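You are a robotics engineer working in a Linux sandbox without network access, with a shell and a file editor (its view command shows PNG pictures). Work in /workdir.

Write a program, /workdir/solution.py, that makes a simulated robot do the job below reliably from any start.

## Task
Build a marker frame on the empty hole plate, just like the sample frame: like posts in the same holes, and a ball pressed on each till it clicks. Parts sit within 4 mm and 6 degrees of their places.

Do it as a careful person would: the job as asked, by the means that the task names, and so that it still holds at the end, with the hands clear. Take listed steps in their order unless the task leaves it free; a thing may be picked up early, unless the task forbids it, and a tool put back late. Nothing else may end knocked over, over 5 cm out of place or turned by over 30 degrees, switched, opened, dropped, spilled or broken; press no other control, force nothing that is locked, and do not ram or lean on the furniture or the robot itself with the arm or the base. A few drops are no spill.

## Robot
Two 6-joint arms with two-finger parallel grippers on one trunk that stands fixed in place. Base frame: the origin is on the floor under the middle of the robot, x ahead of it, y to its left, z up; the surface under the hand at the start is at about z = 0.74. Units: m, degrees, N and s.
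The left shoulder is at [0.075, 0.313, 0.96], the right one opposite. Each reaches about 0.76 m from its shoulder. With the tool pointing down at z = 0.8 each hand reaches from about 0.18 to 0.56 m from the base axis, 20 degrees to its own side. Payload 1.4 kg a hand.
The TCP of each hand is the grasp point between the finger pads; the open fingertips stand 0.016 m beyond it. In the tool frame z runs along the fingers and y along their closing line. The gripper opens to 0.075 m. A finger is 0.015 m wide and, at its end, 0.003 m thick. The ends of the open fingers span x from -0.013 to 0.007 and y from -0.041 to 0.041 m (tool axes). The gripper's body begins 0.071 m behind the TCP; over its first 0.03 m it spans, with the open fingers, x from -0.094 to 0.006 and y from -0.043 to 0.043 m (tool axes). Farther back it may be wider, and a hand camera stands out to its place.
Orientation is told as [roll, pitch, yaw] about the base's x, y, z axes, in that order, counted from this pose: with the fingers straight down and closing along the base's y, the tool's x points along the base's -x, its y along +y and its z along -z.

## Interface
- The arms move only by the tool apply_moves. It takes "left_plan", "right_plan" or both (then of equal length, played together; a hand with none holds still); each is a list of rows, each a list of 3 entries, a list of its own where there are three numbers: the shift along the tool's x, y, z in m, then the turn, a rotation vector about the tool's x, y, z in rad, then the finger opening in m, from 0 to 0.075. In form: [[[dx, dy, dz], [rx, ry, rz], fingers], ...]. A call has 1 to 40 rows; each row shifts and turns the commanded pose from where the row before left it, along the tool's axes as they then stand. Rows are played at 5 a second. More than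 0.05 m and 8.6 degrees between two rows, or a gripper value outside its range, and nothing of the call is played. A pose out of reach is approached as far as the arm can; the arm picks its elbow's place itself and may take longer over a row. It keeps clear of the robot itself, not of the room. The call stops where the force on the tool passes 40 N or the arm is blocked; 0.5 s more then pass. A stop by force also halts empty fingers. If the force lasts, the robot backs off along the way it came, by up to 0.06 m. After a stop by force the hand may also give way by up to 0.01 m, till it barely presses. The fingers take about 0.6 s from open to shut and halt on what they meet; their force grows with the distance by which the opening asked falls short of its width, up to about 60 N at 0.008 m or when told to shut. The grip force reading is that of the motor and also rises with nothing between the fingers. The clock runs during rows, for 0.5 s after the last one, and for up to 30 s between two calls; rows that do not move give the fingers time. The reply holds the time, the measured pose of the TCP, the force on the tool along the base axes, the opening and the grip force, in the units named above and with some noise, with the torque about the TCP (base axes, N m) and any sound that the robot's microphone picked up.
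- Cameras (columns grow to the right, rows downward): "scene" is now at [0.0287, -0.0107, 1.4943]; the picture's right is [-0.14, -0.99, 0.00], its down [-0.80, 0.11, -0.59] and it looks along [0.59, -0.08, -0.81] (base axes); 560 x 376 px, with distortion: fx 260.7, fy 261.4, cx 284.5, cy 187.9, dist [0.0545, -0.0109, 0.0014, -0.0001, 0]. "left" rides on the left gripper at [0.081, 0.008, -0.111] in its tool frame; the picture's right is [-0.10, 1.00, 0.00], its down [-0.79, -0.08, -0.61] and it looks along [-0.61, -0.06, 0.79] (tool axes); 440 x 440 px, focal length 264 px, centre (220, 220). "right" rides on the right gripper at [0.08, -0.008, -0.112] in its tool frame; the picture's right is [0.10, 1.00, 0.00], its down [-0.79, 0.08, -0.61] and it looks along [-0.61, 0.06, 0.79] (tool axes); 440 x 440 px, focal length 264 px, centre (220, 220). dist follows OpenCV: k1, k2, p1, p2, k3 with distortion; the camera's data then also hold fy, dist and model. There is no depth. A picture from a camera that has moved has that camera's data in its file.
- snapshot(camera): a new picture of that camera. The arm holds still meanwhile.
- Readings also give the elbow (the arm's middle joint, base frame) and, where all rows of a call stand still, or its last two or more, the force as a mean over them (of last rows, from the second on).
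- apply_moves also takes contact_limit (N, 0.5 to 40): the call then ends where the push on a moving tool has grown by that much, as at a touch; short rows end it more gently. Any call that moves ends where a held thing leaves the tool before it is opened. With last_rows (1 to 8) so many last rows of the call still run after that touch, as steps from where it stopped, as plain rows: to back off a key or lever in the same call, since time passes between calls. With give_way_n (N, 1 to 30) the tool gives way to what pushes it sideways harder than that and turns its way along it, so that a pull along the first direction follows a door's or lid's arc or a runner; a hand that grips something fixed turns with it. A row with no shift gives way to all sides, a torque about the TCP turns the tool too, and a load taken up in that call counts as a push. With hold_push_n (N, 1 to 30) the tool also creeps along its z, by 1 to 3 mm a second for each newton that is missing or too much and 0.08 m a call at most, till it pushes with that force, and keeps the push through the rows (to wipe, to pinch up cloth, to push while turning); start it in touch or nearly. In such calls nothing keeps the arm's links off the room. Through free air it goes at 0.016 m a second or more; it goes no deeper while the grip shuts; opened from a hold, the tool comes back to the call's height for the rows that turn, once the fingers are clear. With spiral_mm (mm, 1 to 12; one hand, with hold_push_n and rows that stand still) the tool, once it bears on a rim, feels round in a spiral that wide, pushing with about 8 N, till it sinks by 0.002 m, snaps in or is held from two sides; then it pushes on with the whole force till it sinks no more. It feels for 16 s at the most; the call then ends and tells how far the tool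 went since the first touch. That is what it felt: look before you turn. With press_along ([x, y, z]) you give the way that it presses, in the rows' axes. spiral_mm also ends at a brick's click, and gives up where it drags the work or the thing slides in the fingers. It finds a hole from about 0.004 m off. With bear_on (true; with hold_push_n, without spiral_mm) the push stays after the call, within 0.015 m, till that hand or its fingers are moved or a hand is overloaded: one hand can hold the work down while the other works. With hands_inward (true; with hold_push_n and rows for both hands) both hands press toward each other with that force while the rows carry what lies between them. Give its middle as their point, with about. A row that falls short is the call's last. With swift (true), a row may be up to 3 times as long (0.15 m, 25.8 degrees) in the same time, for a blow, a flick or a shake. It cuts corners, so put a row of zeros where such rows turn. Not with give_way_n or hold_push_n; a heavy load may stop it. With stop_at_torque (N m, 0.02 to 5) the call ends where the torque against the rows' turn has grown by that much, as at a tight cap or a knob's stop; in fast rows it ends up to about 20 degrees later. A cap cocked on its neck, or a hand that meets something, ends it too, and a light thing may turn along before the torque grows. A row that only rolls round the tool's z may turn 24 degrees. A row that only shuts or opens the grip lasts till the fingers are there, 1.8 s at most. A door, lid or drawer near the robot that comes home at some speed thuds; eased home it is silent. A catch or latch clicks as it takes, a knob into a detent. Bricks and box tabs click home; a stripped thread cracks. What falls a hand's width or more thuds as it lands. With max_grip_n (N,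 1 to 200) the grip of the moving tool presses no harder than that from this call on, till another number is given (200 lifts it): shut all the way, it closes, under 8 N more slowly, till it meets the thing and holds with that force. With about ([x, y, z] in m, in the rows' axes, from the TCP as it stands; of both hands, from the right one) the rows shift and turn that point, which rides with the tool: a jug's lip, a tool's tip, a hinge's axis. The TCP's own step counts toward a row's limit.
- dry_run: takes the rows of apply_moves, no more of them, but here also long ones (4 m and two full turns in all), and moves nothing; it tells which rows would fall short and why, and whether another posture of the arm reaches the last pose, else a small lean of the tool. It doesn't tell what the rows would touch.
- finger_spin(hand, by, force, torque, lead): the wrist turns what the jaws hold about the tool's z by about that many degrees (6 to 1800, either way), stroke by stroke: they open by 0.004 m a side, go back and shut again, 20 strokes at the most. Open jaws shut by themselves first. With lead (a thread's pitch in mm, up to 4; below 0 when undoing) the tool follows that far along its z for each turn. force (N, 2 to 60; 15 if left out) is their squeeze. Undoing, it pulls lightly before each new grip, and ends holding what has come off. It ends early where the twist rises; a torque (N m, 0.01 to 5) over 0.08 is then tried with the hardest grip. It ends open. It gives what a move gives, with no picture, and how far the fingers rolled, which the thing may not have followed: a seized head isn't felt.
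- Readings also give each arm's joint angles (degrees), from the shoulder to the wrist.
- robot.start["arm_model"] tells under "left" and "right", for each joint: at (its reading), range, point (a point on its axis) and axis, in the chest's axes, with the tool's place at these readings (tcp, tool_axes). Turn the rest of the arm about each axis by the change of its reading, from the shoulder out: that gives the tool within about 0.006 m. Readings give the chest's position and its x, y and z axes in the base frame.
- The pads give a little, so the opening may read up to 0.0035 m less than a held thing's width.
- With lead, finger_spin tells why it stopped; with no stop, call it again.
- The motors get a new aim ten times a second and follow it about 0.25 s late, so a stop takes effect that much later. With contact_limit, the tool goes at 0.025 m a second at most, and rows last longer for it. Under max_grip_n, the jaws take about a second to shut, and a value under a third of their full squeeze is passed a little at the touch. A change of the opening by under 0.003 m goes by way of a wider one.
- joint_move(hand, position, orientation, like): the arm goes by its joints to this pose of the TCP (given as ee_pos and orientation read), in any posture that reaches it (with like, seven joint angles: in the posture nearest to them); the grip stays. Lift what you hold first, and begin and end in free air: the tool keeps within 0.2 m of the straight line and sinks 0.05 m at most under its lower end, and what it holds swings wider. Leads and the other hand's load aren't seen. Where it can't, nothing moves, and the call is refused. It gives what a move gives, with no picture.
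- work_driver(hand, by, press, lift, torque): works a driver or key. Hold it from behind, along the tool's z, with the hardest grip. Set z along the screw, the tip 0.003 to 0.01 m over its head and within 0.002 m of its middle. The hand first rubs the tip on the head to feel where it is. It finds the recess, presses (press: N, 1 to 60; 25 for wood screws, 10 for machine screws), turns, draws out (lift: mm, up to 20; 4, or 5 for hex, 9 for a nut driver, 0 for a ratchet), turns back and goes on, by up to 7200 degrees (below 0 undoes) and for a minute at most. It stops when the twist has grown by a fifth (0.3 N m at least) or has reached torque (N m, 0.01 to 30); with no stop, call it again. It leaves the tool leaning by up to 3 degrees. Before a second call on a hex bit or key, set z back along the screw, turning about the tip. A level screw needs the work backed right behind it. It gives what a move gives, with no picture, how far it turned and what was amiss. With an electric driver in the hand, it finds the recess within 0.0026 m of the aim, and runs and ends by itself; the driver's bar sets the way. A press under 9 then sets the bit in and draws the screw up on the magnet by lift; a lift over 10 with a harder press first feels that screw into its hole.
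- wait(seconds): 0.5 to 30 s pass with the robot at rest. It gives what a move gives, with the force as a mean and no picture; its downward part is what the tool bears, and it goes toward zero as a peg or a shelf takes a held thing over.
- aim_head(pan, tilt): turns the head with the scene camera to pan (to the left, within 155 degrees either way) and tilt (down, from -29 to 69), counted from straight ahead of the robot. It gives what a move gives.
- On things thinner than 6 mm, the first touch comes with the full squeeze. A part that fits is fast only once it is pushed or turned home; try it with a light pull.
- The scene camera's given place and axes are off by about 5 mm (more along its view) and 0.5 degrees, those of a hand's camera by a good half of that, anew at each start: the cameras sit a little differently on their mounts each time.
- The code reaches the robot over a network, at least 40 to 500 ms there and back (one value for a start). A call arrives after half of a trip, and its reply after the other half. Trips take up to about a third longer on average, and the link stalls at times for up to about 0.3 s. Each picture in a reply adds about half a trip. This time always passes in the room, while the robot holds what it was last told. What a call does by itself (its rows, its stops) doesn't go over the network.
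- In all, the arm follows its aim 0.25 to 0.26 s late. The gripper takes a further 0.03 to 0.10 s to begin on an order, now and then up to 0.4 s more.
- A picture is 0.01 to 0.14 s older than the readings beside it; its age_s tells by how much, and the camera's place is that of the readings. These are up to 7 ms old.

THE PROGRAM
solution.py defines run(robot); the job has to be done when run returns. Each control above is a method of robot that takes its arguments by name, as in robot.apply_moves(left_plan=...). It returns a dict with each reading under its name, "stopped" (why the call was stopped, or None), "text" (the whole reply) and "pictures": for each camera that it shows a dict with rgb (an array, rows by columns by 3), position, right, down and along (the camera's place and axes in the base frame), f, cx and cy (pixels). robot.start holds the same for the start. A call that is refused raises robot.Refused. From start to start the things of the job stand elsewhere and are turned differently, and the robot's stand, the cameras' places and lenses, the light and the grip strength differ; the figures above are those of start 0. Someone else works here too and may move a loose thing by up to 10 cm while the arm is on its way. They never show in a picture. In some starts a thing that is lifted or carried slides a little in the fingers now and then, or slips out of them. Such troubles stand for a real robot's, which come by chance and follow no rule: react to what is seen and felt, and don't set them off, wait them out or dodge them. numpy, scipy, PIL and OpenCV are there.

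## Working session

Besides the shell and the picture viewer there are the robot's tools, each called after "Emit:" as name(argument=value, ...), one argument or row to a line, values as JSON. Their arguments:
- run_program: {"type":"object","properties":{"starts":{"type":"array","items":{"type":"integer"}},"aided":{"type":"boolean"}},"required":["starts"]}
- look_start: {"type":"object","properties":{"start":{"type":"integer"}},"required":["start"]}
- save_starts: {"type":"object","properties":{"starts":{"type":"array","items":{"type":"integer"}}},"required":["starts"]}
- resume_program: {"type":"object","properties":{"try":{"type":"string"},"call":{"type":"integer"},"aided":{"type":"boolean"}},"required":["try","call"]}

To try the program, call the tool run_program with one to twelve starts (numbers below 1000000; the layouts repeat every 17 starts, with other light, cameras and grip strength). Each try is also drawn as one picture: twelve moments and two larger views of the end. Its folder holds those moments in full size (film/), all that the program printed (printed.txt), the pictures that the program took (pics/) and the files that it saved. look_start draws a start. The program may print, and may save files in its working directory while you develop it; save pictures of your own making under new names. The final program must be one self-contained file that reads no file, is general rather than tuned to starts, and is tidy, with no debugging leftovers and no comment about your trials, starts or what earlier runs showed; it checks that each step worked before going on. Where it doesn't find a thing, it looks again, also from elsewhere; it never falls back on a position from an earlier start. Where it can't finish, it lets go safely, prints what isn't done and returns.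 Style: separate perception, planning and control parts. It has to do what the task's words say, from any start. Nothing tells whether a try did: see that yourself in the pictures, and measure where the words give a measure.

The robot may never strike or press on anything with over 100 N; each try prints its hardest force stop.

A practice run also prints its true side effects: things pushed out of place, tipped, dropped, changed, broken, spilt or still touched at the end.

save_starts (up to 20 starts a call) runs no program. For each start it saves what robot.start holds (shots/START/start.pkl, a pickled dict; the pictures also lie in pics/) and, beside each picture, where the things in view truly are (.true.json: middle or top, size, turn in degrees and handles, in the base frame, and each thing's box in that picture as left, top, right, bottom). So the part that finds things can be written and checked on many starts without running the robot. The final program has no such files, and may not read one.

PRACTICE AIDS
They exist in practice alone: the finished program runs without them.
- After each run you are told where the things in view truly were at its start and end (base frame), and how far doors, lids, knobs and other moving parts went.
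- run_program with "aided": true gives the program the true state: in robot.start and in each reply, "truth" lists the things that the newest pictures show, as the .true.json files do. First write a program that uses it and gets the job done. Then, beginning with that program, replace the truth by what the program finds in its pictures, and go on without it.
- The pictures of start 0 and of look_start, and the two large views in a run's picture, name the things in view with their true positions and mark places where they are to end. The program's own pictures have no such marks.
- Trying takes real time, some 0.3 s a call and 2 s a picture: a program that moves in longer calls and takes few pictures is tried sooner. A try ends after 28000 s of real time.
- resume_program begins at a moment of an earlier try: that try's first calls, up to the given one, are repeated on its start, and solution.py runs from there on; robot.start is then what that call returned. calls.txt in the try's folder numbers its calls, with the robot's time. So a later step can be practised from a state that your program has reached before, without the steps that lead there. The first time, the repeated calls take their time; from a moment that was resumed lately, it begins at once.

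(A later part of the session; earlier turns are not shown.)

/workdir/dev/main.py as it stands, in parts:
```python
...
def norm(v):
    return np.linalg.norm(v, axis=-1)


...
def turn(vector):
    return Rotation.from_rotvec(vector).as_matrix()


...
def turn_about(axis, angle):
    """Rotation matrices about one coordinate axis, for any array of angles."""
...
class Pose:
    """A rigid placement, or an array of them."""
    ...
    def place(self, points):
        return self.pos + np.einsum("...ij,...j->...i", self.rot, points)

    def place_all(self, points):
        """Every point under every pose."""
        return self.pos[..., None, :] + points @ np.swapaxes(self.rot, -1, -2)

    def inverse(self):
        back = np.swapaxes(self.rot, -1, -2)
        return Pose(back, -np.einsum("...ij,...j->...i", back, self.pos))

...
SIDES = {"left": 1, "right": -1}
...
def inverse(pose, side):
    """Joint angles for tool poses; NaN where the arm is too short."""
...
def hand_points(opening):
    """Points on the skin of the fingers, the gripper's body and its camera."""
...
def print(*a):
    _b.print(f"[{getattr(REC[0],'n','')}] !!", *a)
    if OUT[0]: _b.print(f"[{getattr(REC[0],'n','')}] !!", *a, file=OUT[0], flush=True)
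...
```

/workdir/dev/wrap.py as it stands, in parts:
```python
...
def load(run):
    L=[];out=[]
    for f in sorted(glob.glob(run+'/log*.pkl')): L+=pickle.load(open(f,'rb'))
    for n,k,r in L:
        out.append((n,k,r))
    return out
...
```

```bash
cd /workdir; cat src/p1_kin.py; cat dev/wrap.py; ls runs/025_start43 runs/025_start43/film | head -40; sed -n 372,380p runs/025_start43/calls.txt | cut -c1-250
```

```text
# =============================================================================
# Kinematics
# =============================================================================

SIDES = {"left": 1, "right": -1}
TOOL_DOWN = np.diag([-1.0, 1.0, -1.0])
SHOULDER = np.array([0.06, 0.3, 0.96])
SHOULDER_OFFSET, UPPER_ARM, WRIST = 0.02, 0.264, 0.0742
FOREARM, FOREARM_BEND = np.hypot(0.245, 0.06), np.arctan2(0.06, 0.245)
WRIST_TO_TCP = np.array([0.044, 0.0, 0.1661])
JOINT_RANGE = np.array([[-100, -15, 34, -80, 12, -110], [110, 100, 166, 82, 168, 110]]) * DEG


def tool_rotation(tilt, yaw):
    """Fingers closing level, leaning by tilt so that they point along yaw."""
    return turn_about(Z, yaw) @ turn_about(Y, -np.asarray(tilt)) @ TOOL_DOWN


def shoulder_of(side):
    return SHOULDER * [1, side, 1]


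def bearing(side, point):
    """Direction of a point as seen from the shoulder."""
    offset = point - shoulder_of(side)
    return np.arctan2(offset[..., Y], offset[..., X])


def forward(q, side):
    """Tool pose for joint angles (the wrist's yaw reads 90 degrees when straight)."""
    upper = q[..., 1]
    fore = upper + q[..., 2] - FOREARM_BEND
    pitch = q[..., 1:4].sum(-1)
    out = (SHOULDER_OFFSET + UPPER_ARM * np.sin(upper) + FOREARM * np.sin(fore)
           + WRIST * np.sin(pitch))
    high = UPPER_ARM * np.cos(upper) + FOREARM * np.cos(fore) + WRIST * np.cos(pitch)
    swing = -side * q[..., 0]
    rot = (turn_about(Z, swing) @ turn_about(Y, pitch)
           @ turn_about(X, -side * (q[..., 4] - np.pi / 2)) @ turn_about(Z, -side * q[..., 5]))
    wrist = shoulder_of(side) + heading(swing) * out[..., None] + UP * high[..., None]
    return Pose(rot, wrist + rot @ WRIST_TO_TCP)


def inverse(pose, side):
    """Joint angles for tool poses; NaN where the arm is too short."""
    wrist = pose.pos - pose.rot @ WRIST_TO_TCP - shoulder_of(side)
    swing = np.arctan2(wrist[..., Y], wrist[..., X])
    rot = turn_about(Z, -swing) @ pose.rot
    pitch = np.arctan2(rot[..., X, Z], rot[..., Z, Z]) % (2 * np.pi)
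    yaw = np.arcsin(np.clip(-rot[..., Y, Z], -1, 1))
    roll = np.arctan2(rot[..., Y, X], rot[..., Y, Y])
    out = norm(wrist[..., :2]) - SHOULDER_OFFSET - WRIST * np.sin(pitch)
    high = wrist[..., Z] - WRIST * np.cos(pitch)
    cosine = (out ** 2 + high ** 2 - UPPER_ARM ** 2 - FOREARM ** 2) / (2 * UPPER_ARM * FOREARM)
    bend = np.arccos(np.where(np.abs(cosine) <= 1, cosine, np.nan))
    upper = np.arctan2(out, high) - np.arctan2(FOREARM * np.sin(bend),
                                               UPPER_ARM + FOREARM * np.cos(bend))
    elbow = bend + FOREARM_BEND
    return np.stack([-side * swing, upper, elbow, pitch - upper - elbow,
                     np.pi / 2 - side * yaw, -side * roll], -1)


def in_range(q, slack=0.0):
    return np.all((q > JOINT_RANGE[0] - slack) & (q < JOINT_RANGE[1] + slack), axis=-1)


def jacobian(q, side, point):
    """How a point of the tool frame moves, and the tool turns, with each joint."""
    step = 1e-5
    here, there = forward(q, side), forward(q + step * np.eye(6), side)
    return np.vstack([(there.place(point) - here.place(point)).T,
                      turn_vector(there.rot @ here.rot.T).T]) / step


def blend(q, joint_doubt, pose, turn_doubt, side):
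    """The joint angles that agree best with rough ones and with a reading of the tool's pose."""
    here = forward(q, side)
    doubt = np.repeat([0.08 * MM, turn_doubt], 3)
    slopes = jacobian(q, side, np.zeros(3)) / doubt[:, None]
    miss = np.concatenate([pose.pos - here.pos, turn_vector(pose.rot @ here.rot.T)]) / doubt
    return q + np.linalg.solve(slopes.T @ slopes + np.eye(6) / joint_doubt ** 2, slopes.T @ miss)


def weight_torques(q):
    """Rough torques (N m) of the arm's own weight on its six joints."""
    upper = np.sin(q[..., 1])
    fore = np.sin(q[..., 1] + q[..., 2] - FOREARM_BEND)
    pitch, yaw = q[..., 1:4].sum(-1), q[..., 4] - np.pi / 2
    wrist = np.sin(pitch) * (0.87 + 0.62 * np.cos(yaw))
    elbow = wrist + 4.9 * fore
    none = np.zeros_like(upper)
    return np.stack([none, elbow + 8.3 * upper, elbow, wrist,
                     0.62 * np.cos(pitch) * np.sin(yaw), none], -1)


def sliding_lag(q):
    """How far the aims lie ahead of joints that slide back, and of joints that slide forth."""
    load = np.abs(weight_torques(q)) * [0, 1, 0, 0, 0, 0]
    return (([0.6, 0.6, 1.4, 1.35, 1.1, 0.9] + 0.14 * load) * DEG,
            ([0.6, 0.5, 0.85, 1.45, 1.05, 0.85] + 0.11 * load) * DEG)


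@dataclass(frozen=True)
class ArmModel:
    """How the true tool pose follows from what the motors read."""
    side: int
    values: np.ndarray

    # Joint zeros, sag per N m, the shoulder's shift and lean, the tool's shift and turn.
    SPREAD = np.concatenate([np.array([0.6, 0.6, 0.5, 2.2, 1.8, 2.0]) * DEG,
                             np.array([0.04, 0.08, 0.25, 0.25]) * DEG,
                             np.array([7, 4, 2.5]) * MM, np.array([0.4, 0.4]) * DEG,
                             np.full(3, 1.0 * MM), np.full(3, 0.25 * DEG)])

    @classmethod
    def typical(cls, side):
        values = np.zeros(len(cls.SPREAD))
        values[6:10] = np.array([0.02, 0.07, 0.35, 0.3]) * DEG
        values[13:15] = np.array([0.4 * side, -0.7]) * DEG
        return cls(side, values)

    @cached_property
    def mount(self):
        rot, shoulder = turn([*self.values[13:15], 0]), shoulder_of(self.side)
        return Pose(rot, shoulder - rot @ shoulder + self.values[10:13])

    @cached_property
    def flange(self):
        return Pose(turn(self.values[18:21]), self.values[15:18])

    def joint_errors(self, q):
        return self.values[:6] + weight_torques(q) * np.r_[0, self.values[6:10], 0]

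    def pose(self, q):
        return self.mount @ forward(q + self.joint_errors(q), self.side) @ self.flange

    def joints(self, pose):
        true = inverse(self.mount.inverse() @ pose @ self.flange.inverse(), self.side)
        return true - self.joint_errors(true - self.joint_errors(true))


import pickle,glob,cv2,os,numpy as np
class Refused(Exception): pass
def load(run):
    L=[];out=[]
    for f in sorted(glob.glob(run+'/log*.pkl')): L+=pickle.load(open(f,'rb'))
    for n,k,r in L:
        out.append((n,k,r))
    return out
def pack(r):
    if not isinstance(r,dict) or not r.get('pictures'): return r
    return dict(r,pictures={c:dict(p,rgb=cv2.imencode('.png',p['rgb'],[cv2.IMWRITE_PNG_COMPRESSION,1])[1]) for c,p in r['pictures'].items()})
def unpack(r):
    if not isinstance(r,dict) or not r.get('pictures'): return r
    return dict(r,pictures={c:dict(p,rgb=cv2.imdecode(p['rgb'],1)) for c,p in r['pictures'].items()})
class End(BaseException): pass
class Rec:
    """Records calls; replays the first `upto` calls of an earlier log."""
    def __init__(S,robot,run=None,upto=None):
        S.robot=robot;S.Refused=robot.Refused if robot else Refused
        S.old=load(run) if run else []
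        if upto is not None:S.old=S.old[:upto+1]
        S.start=unpack(S.old[0][2]) if S.old else robot.start
        S.log=[('start',{},pack(dict(S.start)))];S.truth=None
    @property
    def n(S): return len(S.log)-1
    def __getattr__(S,name):
        def f(**k):
            if len(S.log)<len(S.old):
                n,k0,r=S.old[len(S.log)]
                if n!=name: raise End(f'replay diverged at {len(S.log)}: {n} vs {name}')
                S.log.append((n,k0,r));r=unpack(r)
                if isinstance(r,str): raise S.Refused(r)
            else:
                if S.robot is None: raise End('end of log')
                try: r=getattr(S.robot,name)(**k)
                except S.Refused as e:
                    S.log.append((name,k,str(e)));raise
                S.log.append((name,k,pack(r)))
            if r.get('truth') is not None:S.truth=r['truth']
            return r
        return f
    def save(S):
        for i in range(0,len(S.log),120): pickle.dump(S.log[i:i+120],open('log%02d.pkl'%(i//120),'wb'))
runs/025_start43:
calls.txt
film
film.png
log00.pkl
log01.pkl
log02.pkl
log03.pkl
log04.pkl
main_used.py
notes.txt
pics
printed.txt
solution.py
views00.pkl
views01.pkl

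runs/025_start43/film:
00_0s.png
01_31s.png
02_100s.png
03_149s.png
04_225s.png
05_329s.png
06_472s.png
07_557s.png
08_647s.png
09_729s.png
10_811s.png
11_963s.png
372 659.8 s snapshot
373 661.0 s apply_moves
374 663.0 s apply_moves
375 671.9 s apply_moves
376 672.0 s snapshot
377 675.0 s apply_moves
378 675.9 s apply_moves
379 677.0 s apply_moves
380 678.9 s apply_moves
```

```bash
cd /workdir; cat > dev/path_gap.py <<'E'
"""path_gap.py RUN hand n : gaps of the commanded path of call n to the true things"""
import sys;sys.path.insert(0,'/workdir/dev');import wrap,glob,numpy as np
import main as M
from scipy.spatial.transform import Rotation
np.set_printoptions(suppress=True,precision=1,linewidth=200)
L=wrap.load(sorted(glob.glob('/workdir/runs/'+sys.argv[1]))[0]); name=sys.argv[2]; n=int(sys.argv[3]); side=M.SIDES[name]
T={}
for m in range(n,0,-1):
    r=L[m][2]
    if isinstance(r,dict) and r.get('truth') and m<n or m==n and False:
        for t in r['truth']:
            c=np.array(t.get('centre') or t.get('top'))
            if not any(np.linalg.norm(c-o)<0.012 for (nm,o) in T.values()): T[len(T)]=(t['name'],c)
    if n-m>14:break
m=n-1
while name+'_orientation' not in L[m][2]: m-=1
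r=L[m][2]
rot=Rotation.from_euler('xyz',r[name+'_orientation'],degrees=True).as_matrix()@M.TOOL_DOWN
P=M.Pose(rot,np.array(r[name+'_ee_pos']))
things=[(nm,c) for nm,c in T.values() if 'ball' in nm and 'holder' not in nm or 'post' in nm and 'holder' not in nm]
print([(i,nm,np.round(c*1000)) for i,(nm,c) in enumerate(things)])
for row in L[n][1][name+'_plan']:
    P=P@M.Pose(M.turn(row[1]),np.array(row[0]))
    q=M.inverse(P,side)
    pts=P.place_all(M.hand_points(0.024))
    un=M.Pose(P.rot@M.turn_about(2,side*q[5]),P.place(-M.WRIST_TO_TCP))
    wm=un.place_all(M.WRIST_MOTOR)
    wr=P.place(-M.WRIST_TO_TCP)
    g=[(np.linalg.norm(pts-c,axis=1).min()*1000,np.linalg.norm(wm-c,axis=1).min()*1000,np.linalg.norm(wr-c)*1000,i) for i,(nm,c) in enumerate(things) if c[2]>0.795]
    a=min(g);b=min(g,key=lambda x:x[1]);c=min(g,key=lambda x:x[2])
    print(P.pos*1000,q/M.DEG,'hand %.0f (%d) motor %.0f (%d) wrist %.0f (%d)'%(a[0],a[3],b[1],b[3],c[2],c[3]),'wrist',wr*1000)
print(L[n][2]['text'][:900])
E
python3 dev/path_gap.py 025_start43 right 375
```

```text
[(0, 'short post', array([538.,  29., 770.])), (1, 'short post', array([388.,  30., 770.])), (2, 'medium post', array([438.,  80., 779.])), (3, 'medium post', array([538., 129., 779.])), (4, 'long post', array([388., 129., 788.])), (5, 'long post', array([488., 129., 788.])), (6, 'marker ball', array([539.,  30., 802.])), (7, 'marker ball', array([388.,  30., 802.])), (8, 'marker ball', array([388., 129., 838.])), (9, 'marker ball', array([ 354., -224.,  772.])), (10, 'marker ball', array([654.,  81., 751.])), (11, 'marker ball', array([489., 129., 838.])), (12, 'marker ball', array([ 354., -224.,  751.]))]
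[ 367.9 -221.1  810.7] [15.9 53.4 75.8 76.  92.  -3.6] hand 184 (6) motor 180 (6) wrist 263 (6) wrist [ 471.7 -182.7  942.1]
[ 367.3 -221.5  828.7] [15.9 51.4 75.1 78.7 92.  -3.6] hand 189 (7) motor 189 (6) wrist 274 (6) wrist [ 471.2 -183.1  960.1]
[ 366.8 -221.8  846.8] [15.8 49.6 74.  81.6 92.  -3.7] hand 194 (7) motor 199 (6) wrist 285 (6) wrist [ 470.6 -183.4  978.2]
[ 366.1 -222.   864.8] [15.8 48.1 72.5 84.6 92.  -3.7] hand 201 (7) motor 210 (6) wrist 297 (6) wrist [ 470.  -183.7  996.2]
[ 368.5 -221.5  880.6] [15.8 46.7 70.8 86.8 92.  -3.7] hand 209 (7) motor 223 (6) wrist 309 (6) wrist [ 470.4 -183.7 1013.7]
[ 371.4 -192.6  863.8] [19.5 46.2 73.3 80.6 90.5 -2. ] hand 180 (7) motor 198 (6) wrist 286 (7) wrist [ 463.2 -156.9 1004.5]
[ 379.5 -170.9  855. ] [22.4 45.8 74.  75.9 90.3 -1.5] hand 163 (7) motor 185 (6) wrist 270 (7) wrist [ 459.3 -135.8 1003.1]
[ 386.5 -148.4  847.8] [25.1 45.3 74.7 71.2 90.2 -0.9] hand 145 (6) motor 175 (6) wrist 256 (7) wrist [ 454.4 -115.2 1002.2]
[ 392.4 -125.2  842. ] [27.8 44.9 75.4 66.7 90.  -0.4] hand 132 (7) motor 170 (6) wrist 243 (7) wrist [ 448.6  -95.2 1001.6]
[ 397.1 -101.6  837.6] [30.4 44.5 76.  62.2 89.9  0.1] hand 112 (7) motor 169 (6) wrist 232 (7) wrist [ 442.1  -75.7 1001.4]
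[400.4 -77.7 834.5] [33.  44.1 76.7 57.9 89.8  0.6] hand 93 (7) motor 171 (6) wrist 223 (7) wrist [ 434.7  -56.8 1001.6]
[402.4 -53.7 832.8] [35.5 43.7 77.3 53.7 89.6  1.1] hand 71 (7) motor 171 (11) wrist 215 (7) wrist [ 426.7  -38.8 1002.2]
[403.  -29.9 832.2] [37.9 43.3 77.9 49.6 89.5  1.6] hand 49 (7) motor 168 (11) wrist 210 (7) wrist [ 418.   -21.6 1003.2]
[402.3  -6.2 832.7] [40.2 42.9 78.5 45.7 89.4  2. ] hand 28 (7) motor 168 (11) wrist 206 (7) wrist [ 408.8   -5.1 1004.4]
[400.2  17.  834.2] [42.5 42.6 79.  41.8 89.3  2.5] hand 15 (7) motor 170 (11) wrist 205 (7) wrist [ 399.2   10.5 1005.9]
[396.8  39.5 836.4] [44.7 42.2 79.6 38.1 89.1  3. ] hand 23 (7) motor 172 (8) wrist 199 (8) wrist [ 389.1   25.2 1007.5]
[392.4  61.3 839.5] [46.8 41.9 80.1 34.6 89.   3.4] hand 32 (7) motor 172 (8) wrist 194 (8) wrist [ 378.8   38.9 1009.4]
[387.   82.1 843.2] [48.8 41.6 80.6 31.2 88.9  3.8] hand 29 (8) motor 173 (8) wrist 191 (8) wrist [ 368.3   51.8 1011.3]
[380.6 101.9 847.5] [50.7 41.3 81.1 27.9 88.8  4.2] hand 16 (8) motor 176 (8) wrist 190 (8) wrist [ 357.7   63.6 1013.4]
[373.4 120.6 852.2] [52.5 41.  81.6 24.8 88.8  4.6] hand 10 (8) motor 180 (8) wrist 190 (8) wrist [ 347.1   74.5 1015.6]
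[366.  137.9 857.2] [54.2 40.7 82.  21.9 88.7  4.9] hand 10 (8) motor 187 (8) wrist 192 (8) wrist [ 336.8   84.5 1017.8]
[358.1 153.9 862.2] [55.9 40.4 82.4 19.1 88.7  5.2] hand 27 (8) motor 194 (8) wrist 195 (8) wrist [ 326.6   93.5 1020. ]
[350.2 168.4 867.4] [57.4 40.2 82.8 16.6 88.7  5.5] hand 44 (8) motor 202 (8) wrist 199 (8) wrist [ 316.9  101.5 1022.1]
[342.3 181.6 872.5] [58.8 40.  83.1 14.2 88.7  5.8] hand 59 (8) motor 208 (8) wrist 204 (8) wrist [ 307.7  108.7 1024.2]
[334.7 193.1 877.4] [60.  39.8 83.5 12.1 88.8  6.1] hand 72 (8) motor 215 (8) wrist 209 (8) wrist [ 299.1  114.8 1026.1]
[327.7 203.1 881.8] [61.1 39.6 83.7 10.2 88.8  6.3] hand 84 (8) motor 222 (8) wrist 213 (8) wrist [ 291.5  120.1 1027.9]
[321.6 211.4 885.7] [62.1 39.4 84.   8.6 88.9  6.5] hand 93 (8) motor 227 (8) wrist 217 (8) wrist [ 284.9  124.5 1029.3]
[316.9 217.5 888.9] [62.8 39.3 84.2  7.4 89.   6.7] hand 100 (8) motor 232 (8) wrist 221 (8) wrist [ 279.7  127.7 1030.6]
[314.3 220.2 886.1] [63.2 39.7 84.3  6.7 89.2  6.7] hand 101 (8) motor 231 (8) wrist 220 (8) wrist [ 277.1  130.  1027.5]
[317.1 212.3 839.4] [62.8 44.3 85.5  4.3 89.8  6.1] hand 70 (8) motor 188 (8) wrist 183 (8) wrist [281.2 131.  986.4]
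[316.6 212.  825.9] [62.9 45.6 86.5  2.  89.8  6.1] hand 64 (8) motor 176 (8) wrist 172 (8) wrist [280.7 130.7 973. ]
[316.  211.8 812.4] [62.9 47.1 87.4 -0.3 89.9  6.1] hand 60 (8) motor 165 (8) wrist 162 (8) wrist [280.1 130.5 959.5]
[315.6 211.4 798.9] [62.9 48.6 88.1 -2.5 89.9  6.1] hand 56 (8) motor 153 (8) wrist 153 (8) wrist [279.7 130.2 946. ]
[315.1 211.1 785.4] [63.  50.2 88.6 -4.6 89.9  6.2] hand 54 (8) motor 142 (8) wrist 144 (8) wrist [279.2 129.9 932.5]
[314.5 210.9 771.9] [63.  51.9 89.  -6.7 90.   6.2] hand 53 (8) motor 131 (8) wrist 136 (8) wrist [278.7 129.7 919. ]
[314.5 210.9 771.9] [63.  51.9 89.  -6.7 90.   6.2] hand 53 (8) motor 131 (8) wrist 136 (8) wrist [278.7 129.7 919. ]
[314.5 210.9 771.9] [63.  51.9 89.  -6.7 90.   6.2] hand 53 (8) motor 131 (8) wrist 136 (8) wrist [278.7 129.7 919. ]
[319.5 216.8 793.7] [62.8 49.9 88.1 -5.6 89.7  6. ] hand 53 (8) motor 147 (8) wrist 146 (8) wrist [281.9 131.5 938. ]
t: 671.9
left_ee_pos: [0.2766, 0.3894, 0.9624]
left_orientation: [-2.1, -0.1, 14.7]
left_force: [-0.6, 0.5, -0.1]
left_ft_torque: [0.01, -0.02, -0.04]
left_opening: 0.0445
left_grip_force: 0.1
left_joint angles: [-22.5, 1.6, 0.0, 107.0, 71.6, 87.9, -7.8]
left_elbow: [0.0839, 0.3121, 1.2236]
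right_ee_pos: [0.3172, 0.2157, 0.7926]
right_orientation: [5.5, -46.9, 54.8]
right_force: [0.0, -0.1, -0.8]
right_ft_torque: [-0.02, 0.0, -0.01]
right_opening: 0.0224
right_grip_force: 52.2
right_joint angles: [63.2, 49.8, 0.0, 88.3, -5.2, 90.6, 5.7]
right_elbow: [0.1614, -0.1027, 1.1277]
right joints allow a turn about the tool's z of: [110.0, -120.0]
chest position: [0.0001, 0.0, 0.9601]
chest axes: [[1.0, 0.0, 0.0], [0.0, 1.0, 0.0], [0.0, 0.0, 1.0]]
head pan, tilt: [-0.1, 55.0]
```

```bash
cd /workdir; cat dev/dbg.py; cat dev/harvest.py; cat dev/ed.py; cat dev/build.sh
```

```text
# ---- development only
np.set_printoptions(precision=2, suppress=True, linewidth=220)
REC = [None]
import sys as _sys, builtins as _b
OUT = [None]
def print(*a):
    _b.print(f"[{getattr(REC[0],'n','')}] !!", *a)
    if OUT[0]: _b.print(f"[{getattr(REC[0],'n','')}] !!", *a, file=OUT[0], flush=True)
def _fmt(a):
    if isinstance(a, Part): return f"{a.kind.name[0]}@{np.round(a.origin*1000,1)}" + ("" if a.tilt < 0.01 else f"ax{a.axis}")
    if isinstance(a, (float, np.floating)): return f"{a:.2f}"
    return str(a)
def note(arm, tag, *a):
    R = REC[0]; x = ""
    if R is None: return
    if arm is not None:
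        r = arm.reply
        if tag in ('dipped', 'sunk', 'pushed', 'gripped', 'gap', 'down'): x = f" F={np.round(arm.force)} w={arm.width*1000:.1f} {r.get('heard') or ''}"
    _b.print(f"[{getattr(R,'n','')}]{'' if arm is None else arm.name[0]} {tag}", *map(_fmt, a), x, file=OUT[0] or _sys.stdout, flush=True)
def note_truth(arm, slot):
    T = getattr(REC[0], 'truth', None)
    if not T: return
    p = arm.held.moved(arm.pose).middle
    note(None, "      truth", [(t['name'][:6], t['centre'], t['tilt']) for t in T if t['name'] == 'hole plate' or (t['name'].endswith(('post', 'ball')) and norm(np.array(t['centre'][:2]) - p[:2]) < 0.02)], "thought", np.round(p, 4).tolist())
"""Replay runs with the code that they used; keep the views of chosen perception calls in runs/X/views.pkl."""
import sys,glob,importlib.util,pickle,io,contextlib,numpy as np,cv2
sys.path.insert(0,'/workdir/dev');import wrap
cv2.setNumThreads(1)
def plain(x):
    n=type(x).__name__
    if n=='Pose':return ('Pose',x.rot,x.pos)
    if n=='Part':return ('Part',x.kind.name,x.origin,x.axis)
    if n=='Slot':return ('Slot',x.kind.name,x.hole,x.post.name)
    if n=='Layout':return ('Layout',*[plain(getattr(x,f)) for f in ('plate','sample','slots','filled','loose','holders','clutter')])
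    if isinstance(x,(tuple,list,frozenset)):return [plain(y) for y in x]
    return x
def harvest(run):
    run=sorted(glob.glob(f'/workdir/runs/{run}'))[0]
    spec=importlib.util.spec_from_file_location('used',run+'/main_used.py');M=importlib.util.module_from_spec(spec);sys.modules['used']=M;spec.loader.exec_module(M)
    R=M.REC[0]=wrap.Rec(None,run);M.OUT[0]=open('/dev/null','w');out=[];S=[None]
    init=M.Scout.__init__
    def i2(s,*a):init(s,*a);S[0]=s
    M.Scout.__init__=i2
    vinit=M.View.__init__
    def v2(s,picture,camera,table,tool=None,opening=None):
        vinit(s,picture,camera,table,tool,opening);s.src=(wrap.pack({'pictures':{'p':picture}}),plain(camera),table,plain(tool),opening)
    M.View.__init__=v2
    depth=[0]
    def hook(name):
        f=getattr(M,name)
        def g(view,*a,**k):
            depth[0]+=1
            try:r=f(view,*a,**k)
            finally:depth[0]-=1
            if not depth[0]:out.append(dict(n=R.n,name=name,view=view.src,args=[plain(x) for x in a if type(x).__name__ in('Part','Pose','int')],result=plain(r) if name!='track_plate' else None,truth=R.truth,layout=plain(S[0].layout),caller=sys._getframe(1).f_code.co_name))
            return r
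        setattr(M,name,g)
    for n in ('study_part','measure_resting','fit_part','find_loose_parts','refit_held','find_post'):
        if hasattr(M,n):hook(n)
    with contextlib.redirect_stdout(io.StringIO()):
        try:M.run(R)
        except wrap.End as e:sys.stderr.write(f'{run} {e}\n')
    for i in range(0,len(out),100):pickle.dump(out[i:i+100],open(run+'/views%02d.pkl'%(i//100),'wb'))
    return len(out)
if __name__=='__main__':
    from multiprocessing import Pool
    with Pool(2,maxtasksperchild=1) as p:print(p.map(harvest,sys.argv[1:],1))
def sub(path, old, new):
    path='/workdir/src/'+path; s=open(path).read()
    assert s.count(old)==1, (path, s.count(old), old[:60])
    open(path,'w').write(s.replace(old,new))
def between(path, a, b, new):
    path='/workdir/src/'+path; s=open(path).read(); i=s.index(a); j=s.index(b,i) if b else len(s)
    open(path,'w').write(s[:i]+new+s[j:])
#!/bin/bash
cd /workdir; export LC_ALL=C; cat src/p*.py dev/dbg.py > dev/main.py
```

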